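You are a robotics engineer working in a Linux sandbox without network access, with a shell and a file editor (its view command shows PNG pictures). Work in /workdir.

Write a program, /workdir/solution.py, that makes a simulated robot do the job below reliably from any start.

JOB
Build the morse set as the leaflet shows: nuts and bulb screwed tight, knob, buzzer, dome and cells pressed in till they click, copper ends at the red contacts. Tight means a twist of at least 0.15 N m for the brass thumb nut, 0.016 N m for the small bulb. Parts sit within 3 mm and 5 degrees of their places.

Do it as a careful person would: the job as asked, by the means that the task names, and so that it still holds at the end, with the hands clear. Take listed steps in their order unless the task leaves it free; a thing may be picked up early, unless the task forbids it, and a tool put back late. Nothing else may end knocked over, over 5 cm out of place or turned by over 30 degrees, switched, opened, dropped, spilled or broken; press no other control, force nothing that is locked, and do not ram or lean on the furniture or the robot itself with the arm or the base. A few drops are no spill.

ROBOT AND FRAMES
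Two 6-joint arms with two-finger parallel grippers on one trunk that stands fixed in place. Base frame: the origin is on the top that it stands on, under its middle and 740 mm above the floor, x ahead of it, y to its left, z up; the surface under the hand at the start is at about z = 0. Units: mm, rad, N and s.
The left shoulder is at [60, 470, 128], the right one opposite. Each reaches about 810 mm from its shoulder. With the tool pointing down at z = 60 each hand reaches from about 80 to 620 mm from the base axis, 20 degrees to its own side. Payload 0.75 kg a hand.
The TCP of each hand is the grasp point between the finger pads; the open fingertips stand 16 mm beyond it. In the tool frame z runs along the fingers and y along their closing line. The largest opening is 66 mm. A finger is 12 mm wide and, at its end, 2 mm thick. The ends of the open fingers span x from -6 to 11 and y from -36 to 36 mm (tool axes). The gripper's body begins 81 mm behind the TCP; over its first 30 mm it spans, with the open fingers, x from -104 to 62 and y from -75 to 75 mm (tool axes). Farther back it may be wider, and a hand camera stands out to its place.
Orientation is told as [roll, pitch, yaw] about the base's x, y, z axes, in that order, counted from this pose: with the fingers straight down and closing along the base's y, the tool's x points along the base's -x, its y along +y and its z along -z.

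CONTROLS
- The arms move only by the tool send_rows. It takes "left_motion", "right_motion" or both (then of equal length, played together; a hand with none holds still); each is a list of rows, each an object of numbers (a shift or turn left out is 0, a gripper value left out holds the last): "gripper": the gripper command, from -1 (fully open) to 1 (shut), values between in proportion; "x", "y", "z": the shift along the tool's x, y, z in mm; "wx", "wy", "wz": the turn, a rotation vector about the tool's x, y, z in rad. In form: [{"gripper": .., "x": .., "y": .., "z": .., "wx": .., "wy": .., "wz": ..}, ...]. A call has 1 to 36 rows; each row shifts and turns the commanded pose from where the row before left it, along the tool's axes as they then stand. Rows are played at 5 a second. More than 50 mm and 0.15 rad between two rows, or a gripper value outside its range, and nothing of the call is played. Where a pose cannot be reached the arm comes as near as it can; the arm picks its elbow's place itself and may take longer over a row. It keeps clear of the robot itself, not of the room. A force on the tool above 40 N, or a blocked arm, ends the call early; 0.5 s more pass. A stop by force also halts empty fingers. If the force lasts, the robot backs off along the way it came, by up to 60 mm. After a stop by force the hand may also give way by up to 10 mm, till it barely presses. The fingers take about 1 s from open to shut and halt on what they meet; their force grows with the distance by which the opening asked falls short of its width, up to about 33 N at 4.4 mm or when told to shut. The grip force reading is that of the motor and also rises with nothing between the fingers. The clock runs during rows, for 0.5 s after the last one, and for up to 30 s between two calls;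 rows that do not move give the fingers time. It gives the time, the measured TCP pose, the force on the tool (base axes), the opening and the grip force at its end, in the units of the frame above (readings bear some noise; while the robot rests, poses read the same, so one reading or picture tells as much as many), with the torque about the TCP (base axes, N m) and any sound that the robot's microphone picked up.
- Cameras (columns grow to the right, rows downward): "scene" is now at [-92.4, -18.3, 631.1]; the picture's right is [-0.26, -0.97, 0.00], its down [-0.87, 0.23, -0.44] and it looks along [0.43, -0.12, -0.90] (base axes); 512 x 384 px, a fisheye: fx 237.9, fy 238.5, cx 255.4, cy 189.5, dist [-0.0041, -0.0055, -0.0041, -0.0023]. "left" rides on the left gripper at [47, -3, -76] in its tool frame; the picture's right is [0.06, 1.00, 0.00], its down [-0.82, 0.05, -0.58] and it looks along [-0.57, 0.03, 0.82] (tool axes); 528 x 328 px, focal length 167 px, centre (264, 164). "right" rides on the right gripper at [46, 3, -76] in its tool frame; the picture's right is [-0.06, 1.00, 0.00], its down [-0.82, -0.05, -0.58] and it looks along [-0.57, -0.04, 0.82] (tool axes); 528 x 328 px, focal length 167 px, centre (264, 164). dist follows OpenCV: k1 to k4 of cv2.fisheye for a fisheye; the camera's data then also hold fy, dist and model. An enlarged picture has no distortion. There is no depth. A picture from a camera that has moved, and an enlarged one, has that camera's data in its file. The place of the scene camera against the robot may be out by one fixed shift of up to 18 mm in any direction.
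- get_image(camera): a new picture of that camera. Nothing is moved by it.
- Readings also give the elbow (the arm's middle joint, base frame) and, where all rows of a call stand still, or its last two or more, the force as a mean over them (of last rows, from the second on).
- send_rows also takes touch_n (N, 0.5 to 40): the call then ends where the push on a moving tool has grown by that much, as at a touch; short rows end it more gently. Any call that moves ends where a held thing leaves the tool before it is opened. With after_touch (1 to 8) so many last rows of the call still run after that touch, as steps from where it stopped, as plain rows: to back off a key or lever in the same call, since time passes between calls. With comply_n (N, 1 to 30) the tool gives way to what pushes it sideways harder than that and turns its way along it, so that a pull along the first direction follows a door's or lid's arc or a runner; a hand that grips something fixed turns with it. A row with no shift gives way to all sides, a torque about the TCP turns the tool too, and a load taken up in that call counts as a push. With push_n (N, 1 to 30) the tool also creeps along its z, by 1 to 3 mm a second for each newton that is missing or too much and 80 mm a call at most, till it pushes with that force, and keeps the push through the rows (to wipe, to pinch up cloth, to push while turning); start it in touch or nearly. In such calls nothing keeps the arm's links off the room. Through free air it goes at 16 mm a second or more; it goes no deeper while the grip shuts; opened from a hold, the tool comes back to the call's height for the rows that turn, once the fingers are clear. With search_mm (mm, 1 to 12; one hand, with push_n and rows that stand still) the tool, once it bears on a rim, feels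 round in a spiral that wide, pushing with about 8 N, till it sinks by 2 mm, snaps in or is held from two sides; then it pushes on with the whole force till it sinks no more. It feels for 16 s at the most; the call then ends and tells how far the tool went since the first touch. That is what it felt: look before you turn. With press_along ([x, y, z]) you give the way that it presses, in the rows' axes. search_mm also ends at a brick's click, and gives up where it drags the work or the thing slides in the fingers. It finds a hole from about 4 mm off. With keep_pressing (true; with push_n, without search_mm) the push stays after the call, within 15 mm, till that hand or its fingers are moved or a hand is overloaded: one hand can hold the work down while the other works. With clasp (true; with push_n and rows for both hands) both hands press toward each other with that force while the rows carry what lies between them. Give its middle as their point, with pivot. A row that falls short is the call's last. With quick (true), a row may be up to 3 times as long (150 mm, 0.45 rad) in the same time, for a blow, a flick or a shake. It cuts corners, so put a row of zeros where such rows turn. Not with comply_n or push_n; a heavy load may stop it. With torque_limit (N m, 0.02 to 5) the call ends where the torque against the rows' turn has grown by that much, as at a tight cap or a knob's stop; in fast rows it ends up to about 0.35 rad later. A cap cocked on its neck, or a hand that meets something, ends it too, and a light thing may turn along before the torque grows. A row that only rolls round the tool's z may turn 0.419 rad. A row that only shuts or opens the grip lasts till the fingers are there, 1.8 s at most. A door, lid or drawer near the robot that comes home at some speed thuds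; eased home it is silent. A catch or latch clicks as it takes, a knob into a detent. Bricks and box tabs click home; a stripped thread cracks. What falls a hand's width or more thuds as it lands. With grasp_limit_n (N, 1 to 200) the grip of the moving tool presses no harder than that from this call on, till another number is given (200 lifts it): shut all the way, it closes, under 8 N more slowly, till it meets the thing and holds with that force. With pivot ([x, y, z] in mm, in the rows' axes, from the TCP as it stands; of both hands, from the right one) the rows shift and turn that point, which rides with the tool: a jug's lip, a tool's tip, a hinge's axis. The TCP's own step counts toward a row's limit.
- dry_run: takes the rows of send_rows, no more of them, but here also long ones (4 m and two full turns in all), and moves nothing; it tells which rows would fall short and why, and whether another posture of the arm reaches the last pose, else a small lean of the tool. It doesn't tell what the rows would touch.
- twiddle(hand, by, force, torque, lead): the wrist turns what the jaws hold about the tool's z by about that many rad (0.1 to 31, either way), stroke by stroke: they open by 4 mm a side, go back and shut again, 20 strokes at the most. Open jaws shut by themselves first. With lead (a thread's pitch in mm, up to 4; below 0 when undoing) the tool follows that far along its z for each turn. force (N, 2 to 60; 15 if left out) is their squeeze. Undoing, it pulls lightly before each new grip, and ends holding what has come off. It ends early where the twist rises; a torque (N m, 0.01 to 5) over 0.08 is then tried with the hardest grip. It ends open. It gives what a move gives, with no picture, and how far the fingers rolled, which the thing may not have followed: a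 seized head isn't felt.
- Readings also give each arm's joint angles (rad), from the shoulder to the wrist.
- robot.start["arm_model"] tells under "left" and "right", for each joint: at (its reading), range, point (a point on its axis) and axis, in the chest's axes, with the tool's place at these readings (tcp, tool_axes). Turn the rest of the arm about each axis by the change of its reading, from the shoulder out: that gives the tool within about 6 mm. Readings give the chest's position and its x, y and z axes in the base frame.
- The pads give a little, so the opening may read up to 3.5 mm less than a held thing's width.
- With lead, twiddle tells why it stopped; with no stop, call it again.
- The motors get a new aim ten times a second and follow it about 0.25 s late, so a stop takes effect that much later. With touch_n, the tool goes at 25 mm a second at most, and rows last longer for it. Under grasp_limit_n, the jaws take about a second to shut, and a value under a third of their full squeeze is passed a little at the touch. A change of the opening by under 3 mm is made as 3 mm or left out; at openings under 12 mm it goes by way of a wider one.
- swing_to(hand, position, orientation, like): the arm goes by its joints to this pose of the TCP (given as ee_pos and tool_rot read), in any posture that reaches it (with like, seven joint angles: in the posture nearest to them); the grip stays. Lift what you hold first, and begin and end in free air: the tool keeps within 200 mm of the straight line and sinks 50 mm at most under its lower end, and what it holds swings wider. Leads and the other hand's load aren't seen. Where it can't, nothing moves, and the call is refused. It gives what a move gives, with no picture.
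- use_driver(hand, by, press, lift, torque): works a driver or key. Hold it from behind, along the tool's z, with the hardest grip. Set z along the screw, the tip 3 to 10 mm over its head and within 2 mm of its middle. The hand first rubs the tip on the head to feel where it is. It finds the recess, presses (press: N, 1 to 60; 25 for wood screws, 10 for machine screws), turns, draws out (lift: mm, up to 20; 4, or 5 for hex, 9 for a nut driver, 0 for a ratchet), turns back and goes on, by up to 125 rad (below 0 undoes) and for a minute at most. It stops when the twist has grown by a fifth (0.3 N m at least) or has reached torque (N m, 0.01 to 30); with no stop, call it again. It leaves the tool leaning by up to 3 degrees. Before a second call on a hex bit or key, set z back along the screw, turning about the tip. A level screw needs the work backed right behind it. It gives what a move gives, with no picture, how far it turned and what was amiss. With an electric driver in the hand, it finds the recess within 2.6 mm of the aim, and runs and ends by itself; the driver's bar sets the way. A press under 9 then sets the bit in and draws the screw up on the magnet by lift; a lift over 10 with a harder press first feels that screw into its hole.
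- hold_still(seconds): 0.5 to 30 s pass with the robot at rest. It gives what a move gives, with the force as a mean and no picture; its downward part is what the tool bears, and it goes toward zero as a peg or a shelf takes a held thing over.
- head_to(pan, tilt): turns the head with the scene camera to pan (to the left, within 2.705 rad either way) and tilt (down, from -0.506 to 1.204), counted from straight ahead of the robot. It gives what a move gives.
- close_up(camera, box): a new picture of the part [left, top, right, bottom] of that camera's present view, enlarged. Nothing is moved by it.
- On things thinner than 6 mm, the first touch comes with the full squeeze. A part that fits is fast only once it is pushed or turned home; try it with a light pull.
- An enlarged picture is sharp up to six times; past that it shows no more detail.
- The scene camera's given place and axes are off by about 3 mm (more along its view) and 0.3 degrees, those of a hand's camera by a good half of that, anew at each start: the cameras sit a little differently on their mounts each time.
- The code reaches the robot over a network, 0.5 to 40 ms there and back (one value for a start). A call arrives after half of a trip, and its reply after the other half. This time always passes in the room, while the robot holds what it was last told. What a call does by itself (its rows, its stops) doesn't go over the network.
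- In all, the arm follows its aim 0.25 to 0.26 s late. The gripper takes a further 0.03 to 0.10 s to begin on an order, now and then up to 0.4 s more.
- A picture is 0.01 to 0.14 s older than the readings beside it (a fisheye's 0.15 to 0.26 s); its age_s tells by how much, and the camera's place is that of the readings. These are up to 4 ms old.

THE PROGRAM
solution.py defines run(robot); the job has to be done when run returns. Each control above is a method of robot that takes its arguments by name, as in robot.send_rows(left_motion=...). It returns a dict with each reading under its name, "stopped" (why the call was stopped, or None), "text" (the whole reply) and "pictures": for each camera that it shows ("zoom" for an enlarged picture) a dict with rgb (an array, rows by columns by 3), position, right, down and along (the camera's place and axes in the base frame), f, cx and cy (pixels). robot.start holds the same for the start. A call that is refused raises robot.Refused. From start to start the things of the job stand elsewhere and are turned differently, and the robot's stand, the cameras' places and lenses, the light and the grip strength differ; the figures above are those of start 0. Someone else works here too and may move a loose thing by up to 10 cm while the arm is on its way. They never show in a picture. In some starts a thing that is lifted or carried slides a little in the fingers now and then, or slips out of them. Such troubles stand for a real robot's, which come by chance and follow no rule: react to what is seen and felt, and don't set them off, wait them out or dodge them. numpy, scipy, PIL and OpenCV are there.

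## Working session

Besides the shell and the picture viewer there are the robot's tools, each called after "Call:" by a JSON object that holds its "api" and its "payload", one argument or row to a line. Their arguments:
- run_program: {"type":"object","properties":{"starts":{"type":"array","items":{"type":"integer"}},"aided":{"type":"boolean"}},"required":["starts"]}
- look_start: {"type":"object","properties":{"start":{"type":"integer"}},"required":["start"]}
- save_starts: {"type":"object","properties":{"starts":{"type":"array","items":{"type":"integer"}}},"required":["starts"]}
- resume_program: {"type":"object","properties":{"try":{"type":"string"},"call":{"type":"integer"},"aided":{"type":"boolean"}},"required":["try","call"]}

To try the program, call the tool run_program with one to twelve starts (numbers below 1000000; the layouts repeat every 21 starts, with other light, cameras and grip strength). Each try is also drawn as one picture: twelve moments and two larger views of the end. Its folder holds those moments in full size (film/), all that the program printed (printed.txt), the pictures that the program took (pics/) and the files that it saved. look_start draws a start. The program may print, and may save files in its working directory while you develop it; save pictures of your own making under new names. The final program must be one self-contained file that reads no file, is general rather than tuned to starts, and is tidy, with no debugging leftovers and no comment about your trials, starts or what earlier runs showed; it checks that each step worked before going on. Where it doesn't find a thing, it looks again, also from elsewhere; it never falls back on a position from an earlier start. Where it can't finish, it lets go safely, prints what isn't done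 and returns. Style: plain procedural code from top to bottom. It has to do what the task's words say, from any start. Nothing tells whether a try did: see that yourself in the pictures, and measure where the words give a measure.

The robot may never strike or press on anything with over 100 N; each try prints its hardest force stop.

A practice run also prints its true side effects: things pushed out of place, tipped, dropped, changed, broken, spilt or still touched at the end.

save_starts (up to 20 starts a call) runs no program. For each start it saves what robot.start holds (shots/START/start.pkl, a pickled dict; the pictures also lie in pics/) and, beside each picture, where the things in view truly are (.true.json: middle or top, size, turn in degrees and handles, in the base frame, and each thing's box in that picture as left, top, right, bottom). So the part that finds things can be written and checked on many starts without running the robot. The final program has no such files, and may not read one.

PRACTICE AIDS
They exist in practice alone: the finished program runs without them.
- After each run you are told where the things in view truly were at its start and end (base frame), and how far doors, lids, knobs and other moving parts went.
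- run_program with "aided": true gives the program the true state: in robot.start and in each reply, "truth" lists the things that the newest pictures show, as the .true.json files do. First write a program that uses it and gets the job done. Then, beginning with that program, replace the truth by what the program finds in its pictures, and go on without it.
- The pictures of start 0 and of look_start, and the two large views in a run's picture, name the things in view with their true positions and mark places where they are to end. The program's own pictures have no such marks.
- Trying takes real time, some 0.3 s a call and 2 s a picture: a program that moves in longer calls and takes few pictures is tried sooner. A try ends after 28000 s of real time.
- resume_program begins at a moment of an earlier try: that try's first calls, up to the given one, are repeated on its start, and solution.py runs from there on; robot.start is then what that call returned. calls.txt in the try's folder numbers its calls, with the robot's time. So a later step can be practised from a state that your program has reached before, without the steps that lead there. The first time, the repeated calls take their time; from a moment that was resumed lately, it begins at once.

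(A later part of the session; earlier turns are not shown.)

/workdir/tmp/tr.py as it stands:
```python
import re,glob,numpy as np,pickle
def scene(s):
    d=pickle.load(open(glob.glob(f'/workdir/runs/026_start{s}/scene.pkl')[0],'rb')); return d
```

```bash
cd /workdir; cat dev/vis.py dev/shapes.py
```

```text
import numpy as np
import cv2
from scipy.spatial import ConvexHull
from scipy.spatial.transform import Rotation


# ---------------------------------------------------------------- poses

def pose(position=(0, 0, 0), rotation=None):
    T = np.eye(4)
    T[:3, 3] = position
    if rotation is not None:
        T[:3, :3] = rotation if np.ndim(rotation) == 2 else Rotation.from_rotvec(rotation).as_matrix()
    return T


def inverse(T):
    return pose(-T[:3, :3].T @ T[:3, 3], T[:3, :3].T)


def apply(T, points):
    return np.asarray(points, float) @ T[:3, :3].T + T[:3, 3]


def nudged(T, step):
    """The pose after a shift and a turn (six numbers) along its own axes."""
    return T @ pose(step[:3], step[3:])


def gap(A, B):
    """The step that takes pose A to pose B."""
    D = inverse(A) @ B
    return np.r_[D[:3, 3], Rotation.from_matrix(D[:3, :3]).as_rotvec()]


def unit(v):
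    v = np.asarray(v, float)
    return v / np.maximum(np.linalg.norm(v, axis=-1, keepdims=True), 1e-12)


def camera_pose(picture):
    axes = np.column_stack([picture['right'], picture['down'], picture['along']])
    return pose(picture['position'], Rotation.from_matrix(axes).as_matrix())


# ---------------------------------------------------------------- shapes made of convex solids

COLOURS = {'wood': (178, 127, 72), 'table': (168, 148, 108), 'grey': (152, 154, 153), 'brass': (180, 136, 36),
           'dark': (55, 54, 52), 'black': (15, 15, 15), 'white': (220, 214, 202), 'red': (168, 35, 31),
           'green': (55, 95, 52), 'blue': (44, 70, 126), 'copper': (160, 94, 54), 'any': (0, 0, 0)}
MATERIALS = list(COLOURS)
PALETTE = np.array(list(COLOURS.values()), float)
ANY, BRASS, DARK, BLACK = (MATERIALS.index(name) for name in ('any', 'brass', 'dark', 'black'))


def solid(material, corners, trust=1.0, creases=False):
    """A convex solid with its faces and with points all along its edges."""
    corners = np.asarray(corners, float)
    hull = ConvexHull(corners)
    planes = hull.equations
    pairs = [(a, b) for a in range(len(planes)) for b in hull.neighbors[a]
             if a < b and planes[a, :3] @ planes[b, :3] < 1 - 1e-7]
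    ends = np.array([sorted(set(hull.simplices[a]) & set(hull.simplices[b])) for a, b in pairs])
    order = np.lexsort(ends.T)
    ends, pairs = ends[order], np.array(pairs)[order]
    start, span = corners[ends[:, 0]], corners[ends[:, 1]] - corners[ends[:, 0]]
    count = np.ceil(np.linalg.norm(span, axis=1) / 0.937).astype(int)
    edge = np.repeat(np.arange(len(ends)), count)
    part = np.concatenate([(np.arange(n) + 0.5) / n for n in count])
    normals = planes[pairs[edge]][:, :, :3]
    middle = (corners.min(0) + corners.max(0)) / 2
    return {'material': MATERIALS.index(material), 'trust': trust, 'planes': np.unique(planes.round(6), axis=0),
            'middle': middle, 'radius': np.linalg.norm(corners - middle, axis=1).max(), 'corners': corners,
            'points': start[edge] + part[:, None] * span[edge], 'tangents': unit(span)[edge], 'normals': normals,
            'sharp': creases & ((normals[:, 0] * normals[:, 1]).sum(1) < 0.75)}


def box(material, xs, ys, zs, **options):
    return solid(material, [(x, y, z) for x in xs for y in ys for z in zs], **options)


def lathe(material, profile, at=(0, 0), sides=40, **options):
    """A turned solid about an upright axis; the profile lists (radius, height)."""
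    turn = np.arange(sides) * 2 * np.pi / sides
    grow = 2 / (1 + np.cos(np.pi / sides))
    return solid(material, [(at[0] + grow * r * np.cos(a), at[1] + grow * r * np.sin(a), z)
                            for r, z in profile for a in turn], **options)


def disc(material, radius, z, at=(0, 0), **options):
    return lathe(material, [(radius, z - 0.02), (radius, z + 0.02)], at, **options)


def wire(material, path, z, radius):
    solids = []
    for a, b in zip(path, path[1:]):
        side = unit([a[1] - b[1], b[0] - a[0], 0])
        ring = [radius * (np.cos(t) * side + (0, 0, np.sin(t))) for t in np.arange(8) * np.pi / 4]
        solids.append(solid(material, [np.r_[end, z] + r for end in (a, b) for r in ring]))
    return solids


def cast_rays(bodies, rays):
    """For rays from the camera: depth, material and solid of the first hit among (shape, pose) pairs."""
    depth = np.full(len(rays), np.inf)
    material = np.full(len(rays), ANY)
    owner = np.full(len(rays), -1)
    for shape, T in bodies:
        eye, way = inverse(T)[:3, 3], rays @ T[:3, :3]
        heading = unit(way)
        for s in shape:
            to = s['middle'] - eye
            near = np.flatnonzero(to @ to - (heading @ to) ** 2 < s['radius'] ** 2)
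            if not len(near):
                continue
            slope = way[near] @ s['planes'][:, :3].T
            slope[np.abs(slope) < 1e-12] = 1e-12
            t = -(s['planes'][:, :3] @ eye + s['planes'][:, 3]) / slope
            enter, leave = np.where(slope < 0, t, 0).max(1), np.where(slope > 0, t, np.inf).min(1)
            hit = (enter < leave) & (enter < depth[near])
            depth[near[hit]], material[near[hit]], owner[near[hit]] = enter[hit], s['material'], id(s)
    return depth, material, owner


# ---------------------------------------------------------------- fitting a shape to pictures

def project(picture, points):
    return picture['f'] * points[..., :2] / np.maximum(points[..., 2:], 1e-6) + (picture['cx'], picture['cy'])


def rays_at(picture, pixels):
    flat = (np.asarray(pixels, float) - (picture['cx'], picture['cy'])) / picture['f']
    return np.concatenate([flat, np.ones_like(flat[..., :1])], -1)


def colours_at(picture, pixels):
    if 'smooth' not in picture:
        picture['smooth'] = cv2.GaussianBlur(picture['rgb'].astype(np.float32), (0, 0), 0.6)
    return cv2.remap(picture['smooth'], (pixels - 0.5).astype(np.float32), None, cv2.INTER_LINEAR,
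                     borderMode=cv2.BORDER_REPLICATE)


def contrast(a, b):
    """The step from colour a to colour b, as brightness and two hues, whatever the light."""
    return (b - a) / (a + b + 30) @ np.array([[0.33, 1, -0.5], [0.34, 0, 1], [0.33, -1, -0.5]], np.float32)


def outline(picture, shape, T, others=(), spacing=4.0):
    """Points on the shape's edges that this picture should show, with the colour step across each."""
    eye = inverse(T)[:3, 3]
    chosen = []
    for number, s in enumerate(shape):
        if s['trust'] > 0:
            facing = np.einsum('nij,nj->ni', s['normals'], eye - s['points']) > 0
            keep = np.flatnonzero((facing[:, 0] != facing[:, 1]) | (s['sharp'] & facing[:, 0]))
            chosen.append(np.column_stack([s['points'][keep], s['tangents'][keep],
                                           np.tile((number, s['trust']), (len(keep), 1)), keep]))
    chosen = np.concatenate(chosen)
    seen = apply(T, chosen[:, :3])
    pixels = project(picture, seen)
    along = project(picture, seen + 0.1 * chosen[:, 3:6] @ T[:3, :3].T) - pixels
    size = picture['rgb'].shape[1::-1]
    keep = np.flatnonzero((seen[:, 2] > 15) & (pixels > 4).all(1) & (pixels < np.subtract(size, 4)).all(1)
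                          & (np.linalg.norm(along, axis=1) > 0.02 * picture['f'] / np.abs(seen[:, 2])))
    across = unit(along)[:, ::-1] * (1, -1)
    cells = np.column_stack([pixels // (spacing, spacing) , chosen[:, 6], chosen[:, 2] // 1.5])[keep]
    keep = keep[np.unique(cells, axis=0, return_index=True)[1]]
    chosen, seen, pixels, across = chosen[keep], seen[keep], pixels[keep], across[keep]
    reach = np.maximum(1.0, 0.25 * picture['f'] / seen[:, 2:]) * across
    rays = rays_at(picture, np.concatenate([pixels - reach, pixels + reach, pixels]))
    depth, material, owner = (v.reshape(3, -1) for v in cast_rays([(shape, T), *others], rays))
    own = owner[:2] == np.array([id(s) for s in shape])[chosen[:, 6].astype(int)]
    alike = material[0] == material[1]
    keep = own.any(0) & (depth[2] > seen[:, 2] - 1.0) & (own.all(0) | ~alike)
    step = contrast(PALETTE[material[0]], PALETTE[material[1]])
    step[(material[:2] == BRASS).any(0), 0] *= 0.4
    step[alike | (material[:2] == ANY).any(0)] = 0
    return {'points': chosen[keep, :3], 'pixels': pixels[keep], 'across': across[keep], 'step': unit(step[keep]),
            'trust': chosen[keep, 7] * np.where(alike[keep], 0.5, 1), 'solid': chosen[keep, 6].astype(int),
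            'index': chosen[keep, 8].astype(int), 'depth': seen[keep, 2]}


def edge_strength(change, step):
    expected = step.any(-1)
    return np.where(expected, (change * step).sum(-1), np.linalg.norm(change, axis=-1))


def find_edges(picture, marks, reach):
    """For each outline point: how far across the picture's edge lies (pixels), and how clear it is."""
    offsets = np.arange(-np.ceil(reach) - 3, np.ceil(reach) + 3.1, 0.5)
    line = marks['pixels'][:, None] + offsets[:, None] * marks['across'][:, None]
    side = marks['across'][:, None, ::-1] * (1, -1)
    profile = sum(colours_at(picture, line + k * side) for k in (-1, 0, 1)) / 3
    before, after = profile[:, :-4], profile[:, 4:]
    strength = edge_strength(contrast(before, after), marks['step'][:, None])
    steep = strength * (before + after + 30).mean(-1)
    offsets = offsets[2:-2]
    peak = (steep[:, 1:-1] >= steep[:, :-2]) & (steep[:, 1:-1] > steep[:, 2:])
    merit = peak * np.tanh(strength[:, 1:-1] / 0.25) * np.exp(-0.7 * (offsets[1:-1] / reach) ** 2)
    best, row = merit.argmax(1) + 1, np.arange(len(merit))
    low, mid, high = (steep[row, best + k] for k in (-1, 0, 1))
    shift = offsets[best] + 0.25 * np.clip((high - low) / np.maximum(2 * mid - low - high, 1e-6), -1, 1)
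    return shift, np.clip((strength[row, best] - 0.025) / 0.08, 0, 1) * (merit.max(1) > 0)


def edge_slopes(picture, marks, T):
    """How each outline point moves across its edge for each of the six steps of the pose."""
    seen = apply(T, marks['points'])
    lean = -(marks['across'] * seen[:, :2]).sum(1) / seen[:, 2]
    pull = (np.column_stack([marks['across'], lean]) * picture['f'] / seen[:, 2:]) @ T[:3, :3]
    return np.column_stack([pull, np.cross(marks['points'], pull)])


def fit_shape(pictures, shape, guess, spread, others=(), reaches=(4, 2, 1, 0.6, 0.6), start=None):
    """Fits a shape's pose in the camera's frame to pictures from one place.

    spread is the covariance of the guess; reaches are the search widths in mm.
    Gives the pose, the share of its outline that was found, and the fit's information matrix."""
    T = guess if start is None else start
    prior = np.linalg.inv(spread)
    share, information = 0.0, np.zeros((6, 6))
    for reach in reaches:
        slopes, shifts, weights, noise, width, trust = [], [], [], [], [], []
        for picture in pictures:
            marks = outline(picture, shape, T, others)
            if len(marks['points']):
                scale = picture['f'] / marks['depth']
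                pixels = max(1.5, reach * np.median(scale))
                shift, clear = find_edges(picture, marks, pixels)
                slopes.append(edge_slopes(picture, marks, T))
                shifts.append(shift)
                weights.append(clear * marks['trust'])
                trust.append(marks['trust'])
                noise.append(np.hypot(0.45, 0.12 * scale))
                width.append(np.full(len(shift), pixels))
        if not slopes:
            return T, 0.0, information
        J, shift, weight, noise, width, trust = map(np.concatenate, (slopes, shifts, weights, noise, width, trust))
        step, offset = np.zeros(6), gap(guess, T)
        for soften in (1.0, 0.7, 0.5, 0.35, 0.25, 0.2):
            scale = np.maximum(noise, soften * width)
            w = weight / (1 + ((shift - J @ step) / scale) ** 2) ** 2 / (2 * np.maximum(noise, 0.1 * width)) ** 2
            information = J.T @ (w[:, None] * J)
            step = np.linalg.solve(information + prior, J.T @ (w * shift) - prior @ offset)
        share = ((weight > 0.3 * trust) * trust * (np.abs(shift - J @ step) < 2.2 * noise)).sum() / trust.sum()
        T = nudged(T, step)
    return T, share, information


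def slide_shape(picture, shape, T, reach, others=(), stride=1.5):
    """The pose after the shift across the view, of up to reach pixels, that fits best; and its score."""
    marks = outline(picture, shape, T, others)
    if len(marks['points']) < 8:
        return T, 0.0
    some = np.linspace(0, len(marks['points']) - 1, min(250, len(marks['points']))).astype(int)
    grid = np.arange(-reach, reach + 0.1, stride)
    shifts = np.stack(np.meshgrid(grid, grid), -1).reshape(-1, 2)
    at, across = marks['pixels'][some, None] + shifts, 1.3 * stride * marks['across'][some, None]
    change = contrast(colours_at(picture, at - across), colours_at(picture, at + across))
    score = marks['trust'][some] @ np.tanh(edge_strength(change, marks['step'][some, None]) / 0.2)
    middle = marks['pixels'][some].mean(0)
    turn = np.cross(unit(rays_at(picture, middle)), unit(rays_at(picture, middle + shifts[score.argmax()])))
    return pose(rotation=turn) @ T, score.max() / marks['trust'][some].sum()
from vis import *

# ---------------------------------------------------------------- the kit (mm; the board's x runs right, y ahead)

BOARD_TOP = 18.0
STUDS = [(-95, -55), (-40, -55)]
POST, RING, SOCKET = (85, -55), (28, 40), (92, 40)
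HOLDERS = [(-92, 35), (-34, 35)]


def board_shape():
    top = BOARD_TOP
    shape = [box('wood', (-124.2, 124.2), (-84.15, 84.15), (0, top - 0.5), trust=0.3),
             box('wood', (-123.2, 123.2), (-83.2, 83.2), (1, top), trust=0),
             box('table', (-135, 135), (-95, 95), (-1, 0), trust=0),
             lathe('brass', [(4.86, top), (4.86, 26.8), (4.06, 27.6)], POST, 20),
             lathe('white', [(18.9, top), (18.9, 24.05)], RING), disc('any', 15.32, 24.05, RING),
             lathe('white', [(19.87, top), (19.87, 21.8)], SOCKET),
             lathe('brass', [(11.55, 21.8), (11.55, 30.3)], SOCKET, creases=True), disc('any', 5.08, 30.3, SOCKET)]
    shape += [lathe('brass', [(2.87, top), (2.87, 36.85), (2.07, 37.65)], stud, 20) for stud in STUDS]
    for x, y in HOLDERS:
        floor, paint = 21.25, (21.25, 21.35)
        shape += [box('dark', (x - 16.3, x + 16.3), (y - 28.75, y + 28.75), (top, floor), trust=0.5),
                  box('white', (x - 8.57, x + 8.57), (y + 11.35, y + 15.55), paint),
                  box('white', (x - 2.1, x + 2.1), (y + 4.88, y + 22.02), paint),
                  box('white', (x - 7.37, x + 7.37), (y - 14.65, y - 10.9), paint)]
        for side, end in ((-1, 'dark'), (1, 'red')):
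            shape += [box('dark', (x + side * 13.65, x + side * 16.38), (y - 28.65, y + 28.65), (floor, 28.4), trust=0.5),
                      box(end, (x - 12.6, x + 12.6), (y + side * 25.9, y + side * 28.8), (floor, 38.8), trust=0.5)]
    for material, path in [('dark', [(-98, 6), (-113, -8), (-116, -30), (-112, -47)]),
                           ('dark', [(-63.9, 62), (-62.2, 9)]),
                           ('red', [(-9, 73.9), (24, 72.2)]), ('red', [(29, 72), (88, 73.9)]),
                           ('red', [(28, 60), (27.9, 69)]), ('red', [(92, 61), (91.9, 70)]),
                           ('green', [(43.5, 29.4), (58, 12), (60, -30), (81.5, -51.5)]),
                           ('green', [(75.4, 29), (66, 12), (61, -6.1)])]:
        shape += wire(material, path, top + 0.78, 0.72)
    return shape


def finger_shape(opening):
    """Both fingers in the tool's frame: the wedges that are fitted, and their roots, which only hide things."""
    wedge = [(x, y, 16) for x in (-1.1, 8.9) for y in (-0.08, 1.4)] + [(x, y, -24) for x in (-15.6, 17) for y in (4, 18.8)]
    root = [(x, y, z) for x, z, inner, outer in [(-17, -24, 4, 19), (18, -24, 4, 19), (-29, -52, 6, 27), (25, -36, 5, 26),
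                                                 (32, -48, 5, 25), (32, -58, 5, 25), (20, -74, 6, 25), (-20, -74, 6, 25)]
            for y in (inner, outer)]
    return [solid(material, (np.array(corners) + (0, opening / 2, 0)) * (1, side, 1), trust=trust)
            for side in (-1, 1) for material, corners, trust in (('dark', wedge, 1), ('any', root, 0))]


def lying(material, profile, **options):
    """A turned solid about the x axis; the profile lists (radius, x)."""
    return solid(material, [(x, r * np.cos(a), r * np.sin(a)) for r, x in profile for a in np.arange(40) * np.pi / 20],
                 **options)


BOARD = board_shape()
LEAFLET = [solid('any', [(x, y, z) for x, z in ((0, 0), (134, 265), (193, 0)) for y in (-210, 210)], trust=0)]
LEAFLET_FOOT = [box('grey', (0, 24), (-210, 210), (0, 1)), box('table', (-14, 0), (-210, 210), (0, 1))]
SHAPES = {
    'spacer': [box('dark', (-42.35, 42.35), (-10.95, 10.95), (0, 11.9), creases=True)]
              + [disc('black', 3.65, 11.9, (x, 0), sides=24) for x in (-27.5, 27.5)],
    'strip': [box('brass', (-105, 105), (-9.95, 9.95), (0, 1)),
              lathe('brass', [(2.7, 1), (2.7, 9.4), (2.1, 10)], (90, 0), 20, creases=True)]
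             + [disc('any', 3.68, 1, (x, 0), sides=24) for x in (-90, -35)],
    'nut': [lathe('brass', [(12.1, 4.5), (12.05, 14.5)], creases=True), disc('black', 2.95, 14.5, sides=24)],
    'knob': [lathe('dark', [(9.85, 0), (9.85, 8)]), lathe('dark', [(12.6, 8), (14.85, 11.8), (14.85, 19.6), (13.5, 21.4)])],
    'buzzer': [lathe('dark', [(14.92, 0), (14.92, 18.5), (13.75, 19.6)]), disc('white', 11.03, 19.6),
               disc('dark', 9.4, 19.63), disc('brass', 3.2, 19.66, sides=20)],
    'bulb': [lathe('white', [(6.5, 14), (6.5, 26.3), (5.9, 27.5), (3, 30)], sides=24),
             lathe('grey', [(4.7, 0), (4.7, 14)], sides=24, trust=0)],
    'dome': [lathe('red', [(14.66, 0), (14.66, 28.3), (13.6, 32.3), (10.9, 35.2), (6, 37.5), (2, 38)])],
    'cell': [lying('blue', [(12.2, -25), (12.88, -24.3), (12.88, 10.1)]),
             lying('copper', [(12.88, 10.1), (12.88, 21.75), (12.2, 22.45)]),
             lying('grey', [(3.3, 22.45), (3.3, 24.6)], trust=0.3)]}
```

```bash
cd /workdir; cat dev/arm.py
```

```text
from shapes import *

# ---------------------------------------------------------------- the arms

HANDS = ('left', 'right')
JOINTS = [0, 1, 3, 4, 5, 6]
DOWN = np.diag([-1.0, 1.0, -1.0])
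UP = np.array([0, 0, 1.0])
# Friction: how far each joint's command must run ahead of the joint while it turns backward, and forward (rad).
LEAD = np.array([[-3, -31, -14, -5, -6, -3], [3, -5, -2, 5, 6, 3]]) / 1000
STIFFNESS = np.array([300, 300, 280, 30, 30, 8.2])  # N m for each radian that a command runs ahead


class Trouble(Exception):
    """A step went wrong in a way that the step itself cannot mend."""


def read_pose(reading, hand):
    turn = Rotation.from_euler('xyz', reading[hand + '_tool_rot']).as_matrix()
    return pose(reading[hand + '_ee_pos'], turn @ DOWN)


def raised(T, height):
    return pose(height * UP) @ T


def forward(arm, joints):
    """The tool's pose at these joint angles, and its step (in its own axes) for each radian of each joint."""
    T, axes, points = np.eye(4), [], []
    turns = Rotation.from_rotvec(arm['axes'] * (joints - arm['at'])[:, None]).as_matrix()
    for axis, point, turn in zip(arm['axes'], arm['points'], turns):
        axes.append(T[:3, :3] @ axis)
        points.append(apply(T, point))
        T = T @ pose(point - turn @ point, turn)
    T = T @ arm['tool']
    return T, np.column_stack([np.cross(axes, T[:3, 3] - np.array(points)) @ T[:3, :3], axes @ T[:3, :3]]).T


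def solve_joints(arm, target, joints):
    for _ in range(40):
        T, J = forward(arm, joints)
        step = np.linalg.solve(J, gap(T, target))
        joints = joints + step / max(1, np.abs(step).max() / 0.3)
        if np.abs(step).max() < 1e-5:
            break
    return joints


def new_arm(robot, hand, scene=None):
    """The arm's model. Its errors are six joint offsets and a small step from the tool to the fingers."""
    start = robot.start
    model = start['arm_model'][hand]
    chest = pose(start['chest position'], np.transpose(start['chest axes']))
    arm = {'robot': robot, 'hand': hand, 'scene': scene, 'at': np.take(model['at'], JOINTS), 'range': np.take(model['range'], JOINTS, 0),
           'points': apply(chest, np.take(model['point'], JOINTS, 0)),
           'axes': unit(np.take(model['axis'], JOINTS, 0) @ chest[:3, :3].T),
           'tool': chest @ pose(model['tcp'], Rotation.from_matrix(np.transpose(model['tool_axes'])).as_matrix()),
           'errors': np.zeros(12), 'lead': LEAD.copy(), 'held': None, 'clicked': False, 'doubt': None}
    arm['lens'] = start['pictures'][hand]
    arm['read mount'] = arm['mount'] = inverse(arm['tool']) @ camera_pose(arm['lens'])
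    take_reading(arm, start)
    settle_aim(arm)
    return arm


def take_reading(arm, reading):
    hand = arm['hand']
    arm['joints'] = solve_joints(arm, read_pose(reading, hand), np.take(reading[hand + '_joint angles'], JOINTS))
    arm['width'], arm['force'] = reading[hand + '_width'], np.array(reading[hand + '_wrist_force'])
    arm['reading'] = reading


def hand_pose(arm, joints=None, errors=None):
    """Where the fingers truly are."""
    joints = arm['joints'] if joints is None else joints
    errors = arm['errors'] if errors is None else errors
    return nudged(forward(arm, joints + errors[:6])[0], errors[6:12])


def joints_for(arm, target, near=None):
    """The joint readings that put the fingers at the target, with the elbow up."""
    if near is None:
        bearings = [np.arctan2(*(T[:3, 3] - arm['points'][0])[1::-1]) for T in (arm['tool'], target)]
        near = np.array([arm['at'][0] + arm['axes'][0, 2] * (bearings[1] - bearings[0]), 0.3, 1.4, 0, 1.4, 0])
        T, J = forward(arm, near)
        near[5] = gap(T, target)[5] * J[5, 5]
    joints = solve_joints(arm, target @ inverse(nudged(np.eye(4), arm['errors'][6:])), near) - arm['errors'][:6]
    joints[5] = (joints[5] + np.pi) % (2 * np.pi) - np.pi
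    return joints


def within_reach(arm, target, joints, margin=0.0):
    """Whether these joint angles are allowed and do put the fingers at the target."""
    return (np.abs(gap(hand_pose(arm, joints), target)).max() < 0.05 and joints[2] > 0.1 + 4 * margin
            and (joints > arm['range'][:, 0] + margin).all() and (joints < arm['range'][:, 1] - margin).all())


def command(arm, control, **arguments):
    reading = getattr(arm['robot'], control)(**arguments)
    take_reading(arm, reading)
    arm['clicked'] |= any(word in str(reading.get('heard')) for word in ('snap', 'click'))
    trace(arm, control, arguments, reading)
    return reading


def settle_aim(arm):
    """Makes the commanded pose known, and such that the arm rests without pushing."""
    aim = arm['joints'] + arm['lead'].mean(0)
    T = forward(arm, aim)[0]
    position, turn = T[:3, 3].round(1), Rotation.from_matrix(T[:3, :3] @ DOWN).as_euler('xyz').round(3)
    try:
        command(arm, 'swing_to', hand=arm['hand'], position=position.tolist(), orientation=turn.tolist(),
                like=np.insert(aim, 2, 0).tolist())
        arm['aim'], arm['sent'] = aim, pose(position, Rotation.from_euler('xyz', turn).as_matrix() @ DOWN)
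    except arm['robot'].Refused:
        arm['aim'], arm['sent'] = arm['joints'], forward(arm, arm['joints'])[0]


def as_row(step):
    return dict(zip(('x', 'y', 'z', 'wx', 'wy', 'wz'), np.asarray(step).tolist()))


def jaws(opening):
    return {'gripper': float(np.clip(1 - opening / 33, -1, 1))}


def send(arm, rows, **options):
    """Plays the rows. Only a stop on torque is expected; it makes the answer False."""
    for first in range(0, len(rows), 36):
        reading = command(arm, 'send_rows', **{arm['hand'] + '_motion': rows[first:first + 36]}, **options)
        if reading['stopped'] or 'out of reach' in reading['text']:
            settle_aim(arm)
            if 'torque' in str(reading['stopped']) and 'torque_limit' in options:
                return False
            raise Trouble(reading['stopped'] or 'the arm could not get there')
    return True


def play(arm, aims, opening=None):
    """Sends the commanded joint angles through these values, one row for each."""
    rows, sent = [], arm['sent']
    for joints in aims:
        target = forward(arm, joints)[0]
        way = gap(sent, target)
        for left in range(int(max(np.linalg.norm(way[:3]) / 45, np.linalg.norm(way[3:]) / 0.14)) + 1, 0, -1):
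            way = gap(sent, target) / left
            way = np.r_[way[:3].round(1), way[3:].round(4)]
            rows.append(as_row(way))
            sent = nudged(sent, way)
    if opening is not None:
        rows[0].update(jaws(opening))
    arm['aim'], arm['sent'] = aims[-1], sent
    send(arm, rows)


def joint_path(arm, start, target, stride):
    """Joint angles along a straight line to the target, stride mm apart but closer at both ends."""
    goal = joints_for(arm, target)
    if not within_reach(arm, target, goal):
        raise Trouble('that is out of reach')
    origin = hand_pose(arm, start)[:3, 3]
    length = max(np.linalg.norm(target[:3, 3] - origin), 250 * np.abs(goal - start)[3:].max())
    count = int(length / stride) + 1
    speeds = np.minimum(1, (np.minimum(np.arange(count + 6), np.arange(count + 6)[::-1]) + 1) ** 1.5 * 2.5 / stride)
    if stride <= 2.5:
        speeds = np.ones(count)
    path = []
    for part in np.cumsum(speeds) / speeds.sum():
        between = start + part * (goal - start)
        T = hand_pose(arm, between)
        T[:3, 3] = origin + part * (target[:3, 3] - origin)
        path.append(joints_for(arm, T, between))
    return path


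def follow(arm, path, opening=None, learn=0.35):
    """Takes the joints along the path, each commanded as far ahead as its friction needs; learns how far that is."""
    middle, half = arm['lead'].mean(0), np.diff(arm['lead'], axis=0)[0] / 2
    path = np.array([arm['joints'], *path])
    side = np.clip((arm['aim'] - path[0] - middle) / half, -1, 1)
    aims, run = [], np.zeros(6)
    for joints, step in zip(path, [*np.diff(path, axis=0), np.zeros(6)]):
        side = np.clip(side + step / 0.0012, -1, 1)
        run = np.clip(run + step, -0.005, 0.005)
        aims.append(joints + middle + side * half)
    play(arm, aims + aims[-1:], opening)
    for j in np.flatnonzero(run * side > 0.003):
        way = int(side[j] > 0)
        arm['lead'][way, j] += learn * (path[-1, j] - arm['joints'][j])
        arm['lead'][1 - way, j] += learn * (path[-1, j] - arm['joints'][j]) / 2
    arm['lead'] = np.clip(arm['lead'], LEAD - 0.02, LEAD + 0.02)
    arm['lead'][1] = np.maximum(arm['lead'][1], arm['lead'][0] + 0.002)


def path_through(arm, start, legs):
    """Joint angles along straight legs, each a pose of the fingers and the length of a row."""
    path = [start]
    for target, stride in legs:
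        path += joint_path(arm, path[-1], target, stride)
    return path[1:]


def move(arm, *legs, **options):
    follow(arm, path_through(arm, arm['joints'], legs), **options)


def home_in(arm, target, across, upright=1.5, tries=4):
    """Corrects the fingers' place until it is so near the target (mm); tells whether that was reached."""
    for left in range(tries, -1, -1):
        error = hand_pose(arm)[:3, 3] - target[:3, 3]
        note('  error', error)
        near = np.hypot(*error[:2]) < across and abs(error[2]) < upright
        if near or not left:
            return near
        move(arm, (target, 2))


def press(arm, target, force):
    """Presses straight down at the target with about this force, without tilting the hand."""
    joints = joints_for(arm, target, arm['joints'])
    T, J = forward(arm, joints)
    torques = J[:3].T @ (T[:3, :3].T @ UP) * -force / 1000
    side = np.clip(3 * torques / np.abs(torques).max(), -1, 1)
    aim = joints + arm['lead'].mean(0) + side * np.diff(arm['lead'], axis=0)[0] / 2 + torques / STIFFNESS
    play(arm, [arm['aim'] + (aim - arm['aim']) * part for part in (0.25, 0.5, 0.75, 1, 1)])


def relax(arm):
    play(arm, [arm['joints'] + arm['lead'].mean(0)] * 2)


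def set_fingers(arm, opening, **options):
    send(arm, [jaws(opening), {'x': 0}, {'x': 0}], **options)


def roll(arm, angle, rate, opening=None, **options):
    """Sets the fingers, then rolls the hand clockwise about its own axis; False if it stopped on torque."""
    count = int(abs(angle) / rate) + 1
    step = round(angle / count, 4)
    arm['sent'] = nudged(arm['sent'], np.r_[np.zeros(5), step * count])
    arm['aim'] = solve_joints(arm, arm['sent'], arm['aim'])
    return send(arm, [jaws(opening)] * (opening is not None) + [{'wz': step}] * count, **options)


def twist(arm):
    """The clockwise torque of the last joint's motor (N m), its friction included."""
    return STIFFNESS[5] * (arm['aim'] - arm['joints'])[5] * forward(arm, arm['joints'])[1][5, 5]


def pointing_down(position, yaw=0.0, pitch=0.0):
    """A hand's pose, turned by yaw about the vertical and then by pitch about its closing line."""
    return pose(position, Rotation.from_euler('ZY', (yaw, pitch)).as_matrix() @ DOWN)


# DEV
LOG = []
def note(*a):
    if not LOG: LOG.append(open('log.txt', 'w'))
    print(*[np.round(x, 2).tolist() if isinstance(x, np.ndarray) else round(x, 3) if isinstance(x, float) else x for x in a], file=LOG[0], flush=True)
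CALLS = [0]
def trace(arm, control, arguments, reading):
    CALLS[0] += 1
    keys = [l for l in reading['text'].split('\n') if not l.startswith(('time', 'left_', 'right_', 'chest', 'head', 'left joints', 'right joints'))]
    n = len(arguments.get(arm['hand'] + '_motion', []))
    note('   #%d' % CALLS[0], arm['hand'][0], control, n, {k: v for k, v in arguments.items() if 'motion' not in k and k not in ('hand', 'like', 'position', 'orientation')} or '', 't', reading['time'], hand_pose(arm)[:3, 3], 'w', arm['width'], 'F', arm['force'], *keys)
# END
```

```bash
cd /workdir; cat dev/see.py dev/find.py
```

```text
from arm import *

# ---------------------------------------------------------------- looking with a hand's camera


def scatter(mm, degrees):
    """The covariance of a pose that is unsure by so much along and about its axes."""
    return np.diag(np.r_[np.broadcast_to(mm, 3), np.radians(np.broadcast_to(degrees, 3))] ** 2)


def carried(T):
    """Turns a small step of one frame into the step of a frame that is fixed to it at T."""
    back = T[:3, :3].T
    return np.block([[back, back @ np.cross(np.eye(3), T[:3, 3]).T], [np.zeros((3, 3)), back]])


def camera_at(arm):
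    return hand_pose(arm) @ arm['mount']


def photograph(arm, points=None, margin=8):
    """A picture from the hand: the whole view, or the part of it that holds these points."""
    if points is None:
        picture = arm['robot'].get_image(camera=arm['hand'])['pictures'][arm['hand']]
    else:
        lens = arm['lens']
        size = np.array(lens['rgb'].shape[1::-1])
        pixels = np.clip(project(lens, apply(inverse(camera_at(arm)), points)), 0, size)
        half = size / 2 * np.clip(((np.ptp(pixels, axis=0) + 2 * margin) / size).max(), 0.22, 0.9)
        middle = np.clip((pixels.min(0) + pixels.max(0)) / 2, half, size - half)
        window = np.r_[middle - half, middle + half].round().astype(int).tolist()
        picture = arm['robot'].close_up(camera=arm['hand'], box=window)['pictures']['zoom']
    CALLS[0] += 1  # DEV
    arm['joints'] = solve_joints(arm, camera_pose(picture) @ inverse(arm['read mount']), arm['joints'])
    return picture


def corners_of(shape, T):
    return apply(T, np.concatenate([s['corners'] for s in shape]))


def hand_bodies(arm, with_part=True):
    """The fingers and what they hold, as the camera sees them."""
    to_camera = inverse(arm['mount'])
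    if arm['held'] is None:
        return [(finger_shape(arm['width']), to_camera)]
    name, T = arm['held']
    return [(finger_shape(arm['width'] + 1), to_camera)] + [(SHAPES[kind(name)], to_camera @ T)] * with_part


def kind(name):
    return name.split()[0]


def find_mount(arm):
    """Finds where the camera sits, from the open fingers in its picture."""
    fingers, guess = finger_shape(arm['width']), inverse(arm['read mount'])
    pictures = [photograph(arm), photograph(arm, apply(hand_pose(arm), [(0, -45, 16), (0, 45, 16), (0, 0, -10)]))]
    fits = [fit_shape(pictures, fingers, guess, scatter(3, 0.15), start=nudged(guess, np.r_[shift, 0, 0, 0]))
            for shift in [(0, 0, 0), (3, 0, -2), (-3, 0, 2), (2, 0, 3), (-2, 0, -3)]]
    T, share, _ = max(fits, key=lambda fit: fit[1])
    note('mount', gap(guess, T), [round(f[1], 2) for f in fits])
    snap('mount', pictures[1], [(fingers, T)])
    if share > 0.8:
        arm['mount'] = inverse(T)
    return share > 0.8


def board_pose(place):
    return pose((place[0], place[1], 0), (0, 0, place[2]))


def start_tracking(arm, place):
    """The arm's errors and the board's place (x, y, turn) are estimated together, as in a Kalman filter."""
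    arm['board'] = np.array(place, float)
    arm['doubt'] = np.diag(np.r_[0.012, 0.012, 0.012, 0.04, 0.025, 0.02, [0.6] * 3, [0.004] * 3, 10, 10, 0.04] ** 2)


def look_at_board(arm, pictures, fitted, drift=(1.0, 0.4), search=0):
    """The board's pose as these pictures show it, or None; what they show also corrects the arm's errors."""
    state = np.r_[arm['errors'], arm['board']]

    def expected(x):
        return inverse(hand_pose(arm, errors=x[:12]) @ arm['mount']) @ board_pose(x[12:])

    guess = expected(state)
    slopes = np.column_stack([gap(guess, expected(state + 1e-5 * step)) / 1e-5 for step in np.eye(15)])
    doubt = arm['doubt'] + np.diag(np.r_[np.zeros(12), drift[0], drift[0], np.radians(drift[1])] ** 2)
    to_board = carried(arm['mount'] @ guess)
    spread = slopes @ doubt @ slopes.T + to_board @ scatter(0.3, 0.15) @ to_board.T

    def hiding(T):
        return hand_bodies(arm) + [(SHAPES[kind(name)], T @ seat) for name, seat in fitted.items()]

    T = guess
    if search:
        turns = [pose(rotation=guess[:3, 2] * angle) @ guess for angle in (-0.09, -0.045, 0, 0.045, 0.09)]
        T = max((slide_shape(pictures[0], BOARD, turn, search, hiding(turn)) for turn in turns), key=lambda s: s[1])[0]
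        T = fit_shape(pictures[:1], BOARD, guess, spread, hiding(T), (6, 5, 4, 3, 2), T)[0]
    T, share, information = fit_shape(pictures, BOARD, guess, spread, hiding(T), (4, 2.5, 1.5, 0.8, 0.8), T)
    note('board', share, gap(guess, T) * [1, 1, 1, 57.3, 57.3, 57.3], 'sd', np.sqrt(np.diag(np.linalg.inv(information + np.linalg.inv(spread)))) * [1, 1, 1, 57.3, 57.3, 57.3])
    snap('board', pictures[0], [(BOARD, T)], hiding(T))
    if share < 0.7:
        return None
    gain = doubt @ slopes.T @ np.linalg.inv(spread)
    state = state + gain @ gap(guess, T)
    arm['doubt'] = doubt - gain @ (spread - np.linalg.inv(np.linalg.inv(spread) + information)) @ gain.T
    arm['errors'], arm['board'] = state[:12], state[12:]
    note('  errors', np.degrees(state[:6]), state[6:9], np.degrees(state[9:12]), state[12:14], np.degrees(state[14]))
    return camera_at(arm) @ T


def floor_at(material, height):
    return [box(material, (-1000, 1000), (-1000, 1000), (height - 1, height), trust=0)]


def look_at_part(arm, pictures, name, expected, spread, around=(), search=0, reaches=(3, 2, 1, 0.6, 0.6)):
    """A part's pose and the share of its outline that these pictures show; around lists what else is there."""
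    to_camera = inverse(camera_at(arm))
    shape, guess = SHAPES[kind(name)], to_camera @ expected
    others = hand_bodies(arm, False) + [(body, to_camera @ T) for body, T in around]
    T = guess
    if search:
        pixels = search * pictures[0]['f'] / np.linalg.norm(guess[:3, 3])
        T = slide_shape(pictures[0], shape, guess, pixels, others, max(1.5, pixels / 16))[0]
    T, share, information = fit_shape(pictures, shape, guess, spread, others, reaches, T)
    note(name, share, gap(guess, T) * [1, 1, 1, 57.3, 57.3, 57.3], 'sd', np.sqrt(np.diag(np.linalg.inv(information + np.linalg.inv(spread)))) * [1, 1, 1, 57.3, 57.3, 57.3])
    snap(name, pictures[-1], [(shape, T)], others)
    return camera_at(arm) @ T, share


# DEV
SNAPS = [0]
def snap(tag, picture, bodies=(), others=()):
    import os
    os.makedirs('snap', exist_ok=True)
    im = cv2.resize(picture['rgb'], None, fx=1.5, fy=1.5, interpolation=cv2.INTER_CUBIC)
    for i, (sh, T) in enumerate(bodies):
        for p in outline(picture, sh, T, [b for j, b in enumerate(bodies) if j != i] + list(others))['pixels']:
            x, y = (p * 1.5).astype(int); im[y, x] = [(0, 255, 255), (255, 0, 255), (0, 255, 0)][i % 3]
    SNAPS[0] += 1
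    cv2.putText(im, '%d %s' % (SNAPS[0], tag), (4, 16), 0, 0.55, (255, 255, 0), 1)
    cv2.imwrite('snap/%03d.jpg' % SNAPS[0], im[..., ::-1], [cv2.IMWRITE_JPEG_QUALITY, 93, cv2.IMWRITE_JPEG_SAMPLING_FACTOR, cv2.IMWRITE_JPEG_SAMPLING_FACTOR_444])
    note('      snap', SNAPS[0], tag)
# END
from see import *

# ---------------------------------------------------------------- finding things on the table

GRID = 2.0
TABLE = np.stack(np.meshgrid(np.arange(-60, 520, GRID), np.arange(-560, 560, GRID), indexing='ij'), -1)


def likeness(colours):
    """How much each colour looks like each material, from 0 to 1."""
    def features(rgb):
        return np.log(rgb + 20) @ np.array([[0.15, 1, 0], [0.15, -1, 0.8], [0.15, 0, -0.8]])

    a, b = features(colours.astype(np.float32)), features(PALETTE)
    distance = (a ** 2).sum(-1)[..., None] - 2 * a @ b.T + (b ** 2).sum(-1)
    weights = np.exp(-distance / 0.04)
    weights[..., [DARK, BLACK]] = weights[..., [DARK, BLACK]].max(-1, keepdims=True)
    return (weights / np.maximum(weights.max(-1, keepdims=True), 0.05)).astype(np.float32)


def margin_in(picture, points):
    """How many pixels inside the picture's border these points lie."""
    pixels = project(picture, apply(inverse(picture['pose']), points))
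    return np.minimum(pixels, picture['rgb'].shape[1::-1] - pixels).min(-1), pixels


def top_view(pictures, height):
    """The materials at this height, seen from straight above; later pictures cover earlier ones."""
    points = np.concatenate([TABLE, np.full_like(TABLE[..., :1], height)], -1)
    view = np.zeros(points.shape, np.float32)
    for picture in pictures:
        margin, pixels = margin_in(picture, points)
        view[margin > 2] = colours_at(picture, pixels)[margin > 2]
    return likeness(view)


def stencils(shape, rest):
    """For each material a filter that answers to the shape from above, and against more of the same around it."""
    half = int(np.linalg.norm(corners_of(shape, rest)[:, :2], axis=1).max() / GRID) + 6
    steps = np.arange(-half, half + 1) * GRID
    flat = np.stack(np.meshgrid(steps, steps, indexing='ij'), -1).reshape(-1, 2)
    depth, material, _ = cast_rays([(shape, pose((0, 0, -5000)) @ rest)], np.column_stack([flat / 5000, -np.ones(len(flat))]))
    material, inside = material.reshape(2 * half + 1, -1), np.isfinite(depth).reshape(2 * half + 1, -1).astype(np.uint8)
    counts = np.bincount(material[material != ANY])
    band = cv2.dilate(inside, np.ones((9, 9))) > cv2.dilate(inside, np.ones((3, 3)))
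    filters = {m: (material == m) / np.sqrt(counts[m]) / np.sqrt(counts).sum() for m in np.flatnonzero(counts > 0.02 * counts.sum())}
    filters[counts.argmax()] = filters[counts.argmax()] - 0.7 * band / band.sum()
    return filters


def candidates(view, shape, rest, turns, count, allowed=True):
    """The places and turns at which the top view looks most like the shape."""
    filters, scores = stencils(shape, rest), []
    for turn in turns:
        score = 0
        for material, stencil in filters.items():
            middle = (len(stencil) - 1) / 2
            spin = cv2.getRotationMatrix2D((middle, middle), np.degrees(turn), 1)
            score = score + cv2.filter2D(view[..., material], -1, cv2.warpAffine(stencil, spin, stencil.shape),
                                         borderType=cv2.BORDER_CONSTANT)
        scores.append(score)
    best, which = np.max(scores, 0) * allowed, np.argmax(scores, 0)
    found = []
    for _ in range(count):
        cell = np.unravel_index(best.argmax(), best.shape)
        found.append((best[cell], pose((*TABLE[cell], 0), (0, 0, turns[which[cell]])) @ rest))
        best[np.linalg.norm(TABLE - TABLE[cell], axis=-1) < 20] = -1
    return found


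def agreement(picture, shape, T, others):
    """How far the picture shows the shape's colours where it should."""
    pixels = project(picture, apply(T, np.concatenate([s['corners'] for s in shape])))
    spots = np.stack(np.meshgrid(*np.linspace(pixels.min(0), pixels.max(0), 40).T), -1)
    _, material, owner = cast_rays([(shape, T), *others], rays_at(picture, spots.reshape(-1, 2)))
    own = np.isin(owner, [id(s) for s in shape]) & (material != ANY)
    alike = likeness(colours_at(picture, spots)).reshape(len(own), -1)
    return alike[own, material[own]].mean() if own.any() else 0.0


def confirm(pictures, shape, guess, around):
    """Fits a candidate in the picture that shows it best; gives its merit and its pose."""
    picture = max(pictures, key=lambda p: min(margin_in(p, corners_of(shape, guess))[0].min(), 5) * p['f'])
    to_camera = inverse(picture['pose'])
    others = [(body, to_camera @ T) for body, T in around]
    level = carried(pose(rotation=guess[:3, :3]))
    T = slide_shape(picture, shape, to_camera @ guess, 6, others, 1.0)[0]
    T, share, _ = fit_shape([picture], shape, to_camera @ guess, level @ scatter((10, 10, 2), (0.3, 0.3, 8)) @ level.T,
                            others, (4, 3, 2, 1.5), T)
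    return share * agreement(picture, shape, T, others), picture['pose'] @ T
```

```bash
cd /workdir; cat dev/exp.py; cat solution.py; cat tmp/f1.py; cat tmp/sn.py
```

```text
from see import *
import pickle
START1={'spacer':pose((233,190,4)),'strip':pose((165,265,16)),'nut 1':pose((153,189,4)),'nut 2':pose((107,189,4)),'knob':pose((62,189,4)),
 'buzzer':pose((143,-263,4)),'dome':pose((140,-343,4)),'bulb':pose((97,-301,4)),'cell 1':pose((218,-271,17),(0,0,np.radians(-2))),'cell 2':pose((215,-341,17),(0,0,np.radians(178)))}
TRAY=[(floor_at('grey',4),np.eye(4))]
def calibrate(arm,place,fitted={}):
    start_tracking(arm,place); B=board_pose(place); s=1 if arm['hand']=='left' else -1
    for k,(at,yaw) in enumerate([((-40*s,0,95),0),((-30*s,10,85),-1.4*s),((-40*s,30,85),1.2*s),((20*s,20,75),-2.4*s)]):
        T=pointing_down(apply(B,at),yaw)
        move(arm,(T,30),grip=66)
        if k==0: find_mount(arm)
        look_at_board(arm,[photograph(arm)],fitted,(0,0),24 if k==0 else 0)
def grip(arm,opening,**o):
    return command(arm,'send_rows',**{arm['hand']+'_motion':[{'gripper':float(1-opening/33)},{'x':0},{'x':0}]},**o)
def hold_pose(tips,x,yaw=0,along=0,pitch=0):
    return pointing_down((along,0,tips),yaw,pitch)@pose((-x,0,-16))
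def home_in(arm,T,tol=.8,n=6,tz=1.2):
    for k in range(n):
        e=gap(T,hand_pose(arm)); note(' err',e*[1,1,1,57,57,57])
        if np.hypot(*e[:2])<tol and abs(e[2])<tz: break
        move(arm,(T,2),learn=0)
def pick(arm,name,P,G,opening,**o):
    sh=SHAPES[kind(name)]
    move(arm,(raised(hand_pose(arm),max(0,95-hand_pose(arm)[2,3])),10),(raised(P@G,70),30),grip=66)
    P,s=look_at_part(arm,[photograph(arm,corners_of(sh,P),20)],name,P,scatter((5,5,.7),(.3,.3,5)),TRAY,8)
    move(arm,(raised(P@G,22),10),grip=opening)
    P,s=look_at_part(arm,[photograph(arm,corners_of(sh,P))],name,P,scatter((2,2,.7),(.3,.3,2)),TRAY)
    P=pose(P[:3,3],(0,0,np.arctan2(P[1,0],P[0,0])))
    move(arm,(P@G,2)); home_in(arm,P@G)
    H=inverse(hand_pose(arm))@P
    grip(arm,0,**o)
    H[1,3]=0; arm['held']=(name,H)
    in_hand(arm,TRAY)
    move(arm,(raised(P@G,15),2.5),(raised(P@G,55),10))
    in_hand(arm,TRAY)
def in_hand(arm,around,pics=None,wide=False):
    name,H=arm['held']; sh=SHAPES[kind(name)]; P=hand_pose(arm)@H
    pics=pics or [photograph(arm,corners_of(sh,P))]
    P=hand_pose(arm)@H; C=carried(pose((-3,0,-16))@H)
    S=C@(scatter((2,.3,2),(.4,4,.4)) if wide else scatter((.5,.25,.3),(.3,.4,.3)))@C.T
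    P,s=look_at_part(arm,pics,name,P,S,around,reaches=(3,2,1,.6,.6) if wide else (1,.6,.5))
    H=inverse(hand_pose(arm))@P; arm['held']=(name,H); note('  held',H[:3,3],np.degrees(Rotation.from_matrix(H[:3,:3]@DOWN).as_euler('xyz')))
def sight(arm,seat,fitted,wide=False):
    name,H=arm['held']; sh=SHAPES[kind(name)]
    pics=[photograph(arm),photograph(arm,np.r_[corners_of(sh,hand_pose(arm)@H),corners_of(sh,board_pose(arm['board'])@seat)])]
    B=look_at_board(arm,pics,fitted)
    in_hand(arm,[(BOARD,B)]+[(SHAPES[kind(n)],B@T) for n,T in fitted.items()],pics,wide)
    note('  off seat',gap(B@seat,hand_pose(arm)@arm['held'][1])*[1,1,1,57.3,57.3,57.3])
    return B
def dump(arm,tag): pickle.dump({k:v for k,v in arm.items() if k not in('robot','reading')},open(tag+'.pkl','wb')); note('DUMP',tag,CALLS[0])
def load(robot,path):
    arm=pickle.load(open(path,'rb')); arm['robot']=robot; arm.setdefault('lens',pickle.load(open('/workdir/shots/1/start.pkl','rb'))['pictures'][arm['hand']])
    return arm

def twiddle(arm,**k):
    r=command(arm,'twiddle',hand=arm['hand'],**k); note('   pose',np.degrees(Rotation.from_matrix(hand_pose(arm)[:3,:3]@DOWN).as_euler('xyz')),arm['joints'],r[arm['hand']+'_moment']); return r
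def rows(arm,rows,**k): return command(arm,'send_rows',**{arm['hand']+'_motion':rows},**k)
def truth(arm,*names):
    r=arm['reading']; note('      truth',[(t['name'].split()[-1],t.get('centre'),t.get('yaw'),t.get('tilt')) for t in r.get('truth',[]) if any(n in t['name'] for n in names)])
def roll(arm,angle,opening,rate=.4,**o):
    n=int(abs(angle)/rate)+1; d=round(angle/n,4)
    r=rows(arm,([{'gripper':float(1-opening/33)}] if opening is not None else [])+[{'wz':d}]*n,**o)
    arm['sent']=nudged(arm['sent'],[0,0,0,0,0,d*n]); arm['aim']=solve_joints(arm,arm['sent'],arm['joints'])
    note('     M',r[arm['hand']+'_moment'],'grip',r[arm['hand']+'_grip_force'],'lead',1000*(arm['aim']-arm['joints']),'q7',arm['joints'][5])
    return r
K=np.array([300,300,280,30,30,8.2])
DATA=[]
def logk(arm):
    r=arm['reading']; T,J=forward(arm,arm['joints']); R=T[:3,:3]
    w=np.r_[R.T@np.array(r[arm['hand']+'_wrist_force'])/1000,R.T@np.array(r[arm['hand']+'_moment'])]
    DATA.append(np.r_[arm['aim']-arm['joints'],J.T@w]); np.save('k.npy',DATA)
def tilt(arm):
    return np.degrees(Rotation.from_matrix(hand_pose(arm)[:3,:3]@DOWN).as_euler('xyz'))
def push(arm,target,force,n=4):
    q=joints_for(arm,target,arm['joints']); T,J=forward(arm,q)
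    tau=J[:3].T@(T[:3,:3].T@np.array([0,0,-force]))/1000
    side=np.clip(tau/np.abs(tau).max()*3,-1,1)
    aim=q+arm['lead'].mean(0)+side*np.diff(arm['lead'],axis=0)[0]/2+tau/K
    r=play(arm,[arm['aim']+(aim-arm['aim'])*(k+1)/n for k in range(n)]+[aim]); logk(arm)
    note('     push',force,'off',hand_pose(arm)[:3,3]-target[:3,3],'tilt',tilt(arm),'lead',1000*(arm['aim']-arm['joints']))
    return r
def approach(arm,seat,hover,fitted,wide=True):
    name,H=arm['held']; B=board_pose(arm['board'])
    def goal(h): 
        P=B@seat; H=arm['held'][1]
        T=P@inverse(H); T=pose((0,0,0),np.eye(3))@T
        return raised(T,h)
    move(arm,(raised(hand_pose(arm),max(0,goal(hover+20)[2,3]-hand_pose(arm)[2,3])),10),(goal(hover+20),25),(goal(hover+6),5)); logk(arm)
    B=sight(arm,seat,fitted,wide)
    move(arm,(goal(hover),2)); logk(arm)
    B=sight(arm,seat,fitted)
    home_in(arm,goal(hover),.5); logk(arm)
    return goal(0)
import sys; sys.path.insert(0,'/workdir/dev')
from exp import *
def run(robot):
    arms={h:new_arm(robot,h) for h in HANDS}
    for h,s in zip(HANDS,(1,-1)): move(arms[h],(pointing_down((290,s*480,230)),40))
    r=robot.head_to(pan=0,tilt=1.2)
    sc=robot.get_image(camera='scene'); out={'truth':sc['truth'],'scene':sc['pictures']['scene'],'zooms':[]}
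    p=out['scene']; C=inverse(camera_pose(p))
    for y in (260,0,-290):
        d=apply(C,(170,y,10)); th=np.arctan2(np.hypot(*d[:2]),d[2]); c=p['f']*th*unit(d[:2])+(p['cx'],p['cy'])
        out['zooms'].append(robot.close_up(camera='scene',box=np.r_[c-70,c+70].round().astype(int).tolist())['pictures']['zoom'])
    pickle.dump(out,open('scene.pkl','wb'))
import sys,time; sys.path[:0]=['/workdir/dev','/workdir/tmp']
from find import *
from tr import scene
np.set_printoptions(precision=0,suppress=True,linewidth=200)
NAMES={'spacer':'spacer block','strip':'brass strip','nut':'brass thumb nut','knob':'key knob','buzzer':'buzzer','bulb':'small bulb','dome':'lamp dome','cell':'round cell'}
for s in map(int,sys.argv[1:]):
    d=scene(s); Z=d['zooms']
    for z in Z: z['pose']=pose((0,0,-9))@camera_pose(z)
    t0=time.time(); V=top_view(Z,18)
    sh=[b for b in BOARD if b['material']!=MATERIALS.index('table')]
    c=candidates(V,sh,np.eye(4),np.radians(np.arange(0,360,5)),2)
    tb=[x for x in d['truth'] if x['name']=='morse board'][0]
    out=[]
    for sc,T in c:
        m,P=confirm(Z,sh,T,[]); out.append('%.2f/%.2f'%(sc,m))
        if len(out)==1: B=P; off=P[:3,3]-np.r_[tb['centre'][:2],0]; out.append('%s %.1f'%(off,np.degrees(np.arctan2(P[1,0],P[0,0]))-tb['yaw']))
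    print(s,'board',*out,'%.1fs'%(time.time()-t0))
    sc,L=candidates(top_view(Z,0),LEAFLET_FOOT,np.eye(4),np.radians(np.arange(-40,41,2)),1)[0]
    tl=[x for x in d['truth'] if 'leaflet' in x['name']]
    print('   leaflet %.2f'%sc,apply(L,(96,0,0)),np.degrees(np.arctan2(L[1,0],L[0,0])).round(),[(x['centre'],x['yaw']+90) for x in tl])
    flat=np.concatenate([TABLE,TABLE[...,:1]*0],-1); q=apply(inverse(L),flat)
    allowed=~((q[...,0]>-5)&(np.abs(q[...,1])<260))
    for c,r in (((60,470),115),((60,-470),115),((0,0),50)): allowed&=np.linalg.norm(TABLE-c,axis=-1)>r
    for k,n in NAMES.items():
        t0=time.time()
        rest=pose((0,0,{'strip':16,'cell':17}.get(k,4)))
        C=corners_of(SHAPES[k],rest); V=top_view(Z,{'strip':17,'bulb':27}.get(k,C[:,2].max()*.7+C[:,2].min()*.3))
        turns=np.radians({'spacer':np.arange(0,180,10),'strip':np.arange(0,360,3),'cell':np.arange(0,360,15)}.get(k,[0]))
        out=[]
        for sc,T in candidates(V,SHAPES[k],rest,turns,4,allowed):
            m,P=confirm(Z,SHAPES[k],T,[(BOARD,B)])
            tr=[np.array(x['centre']) for x in d['truth'] if x['name']==n] or [np.array([100,-280,0])]
            e=min((P[:2,3]-x[:2]-off[:2] for x in tr),key=np.linalg.norm)
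            out.append('%.2f/%.2f'%(sc,m)+(' %s %.0f'%(e,np.degrees(np.arctan2(P[1,0],P[0,0]))) if np.linalg.norm(e)<25 else ' x'))
        print('  ',k,' | '.join(out),'%.1fs'%(time.time()-t0))
import sys,glob
sys.path.insert(0,'/workdir/tmp')
from mont import mont
d=glob.glob('/workdir/runs/%03d_*'%int(sys.argv[1]))[0]
ids=[]
for a in sys.argv[4:]:
    ids+=list(range(int(a.split('-')[0]),int(a.split('-')[1])+1)) if '-' in a else [int(a)]
mont([d+'/snap/%03d.jpg'%i for i in ids],'/workdir/tmp/a.png',int(sys.argv[2]),float(sys.argv[3]))
```

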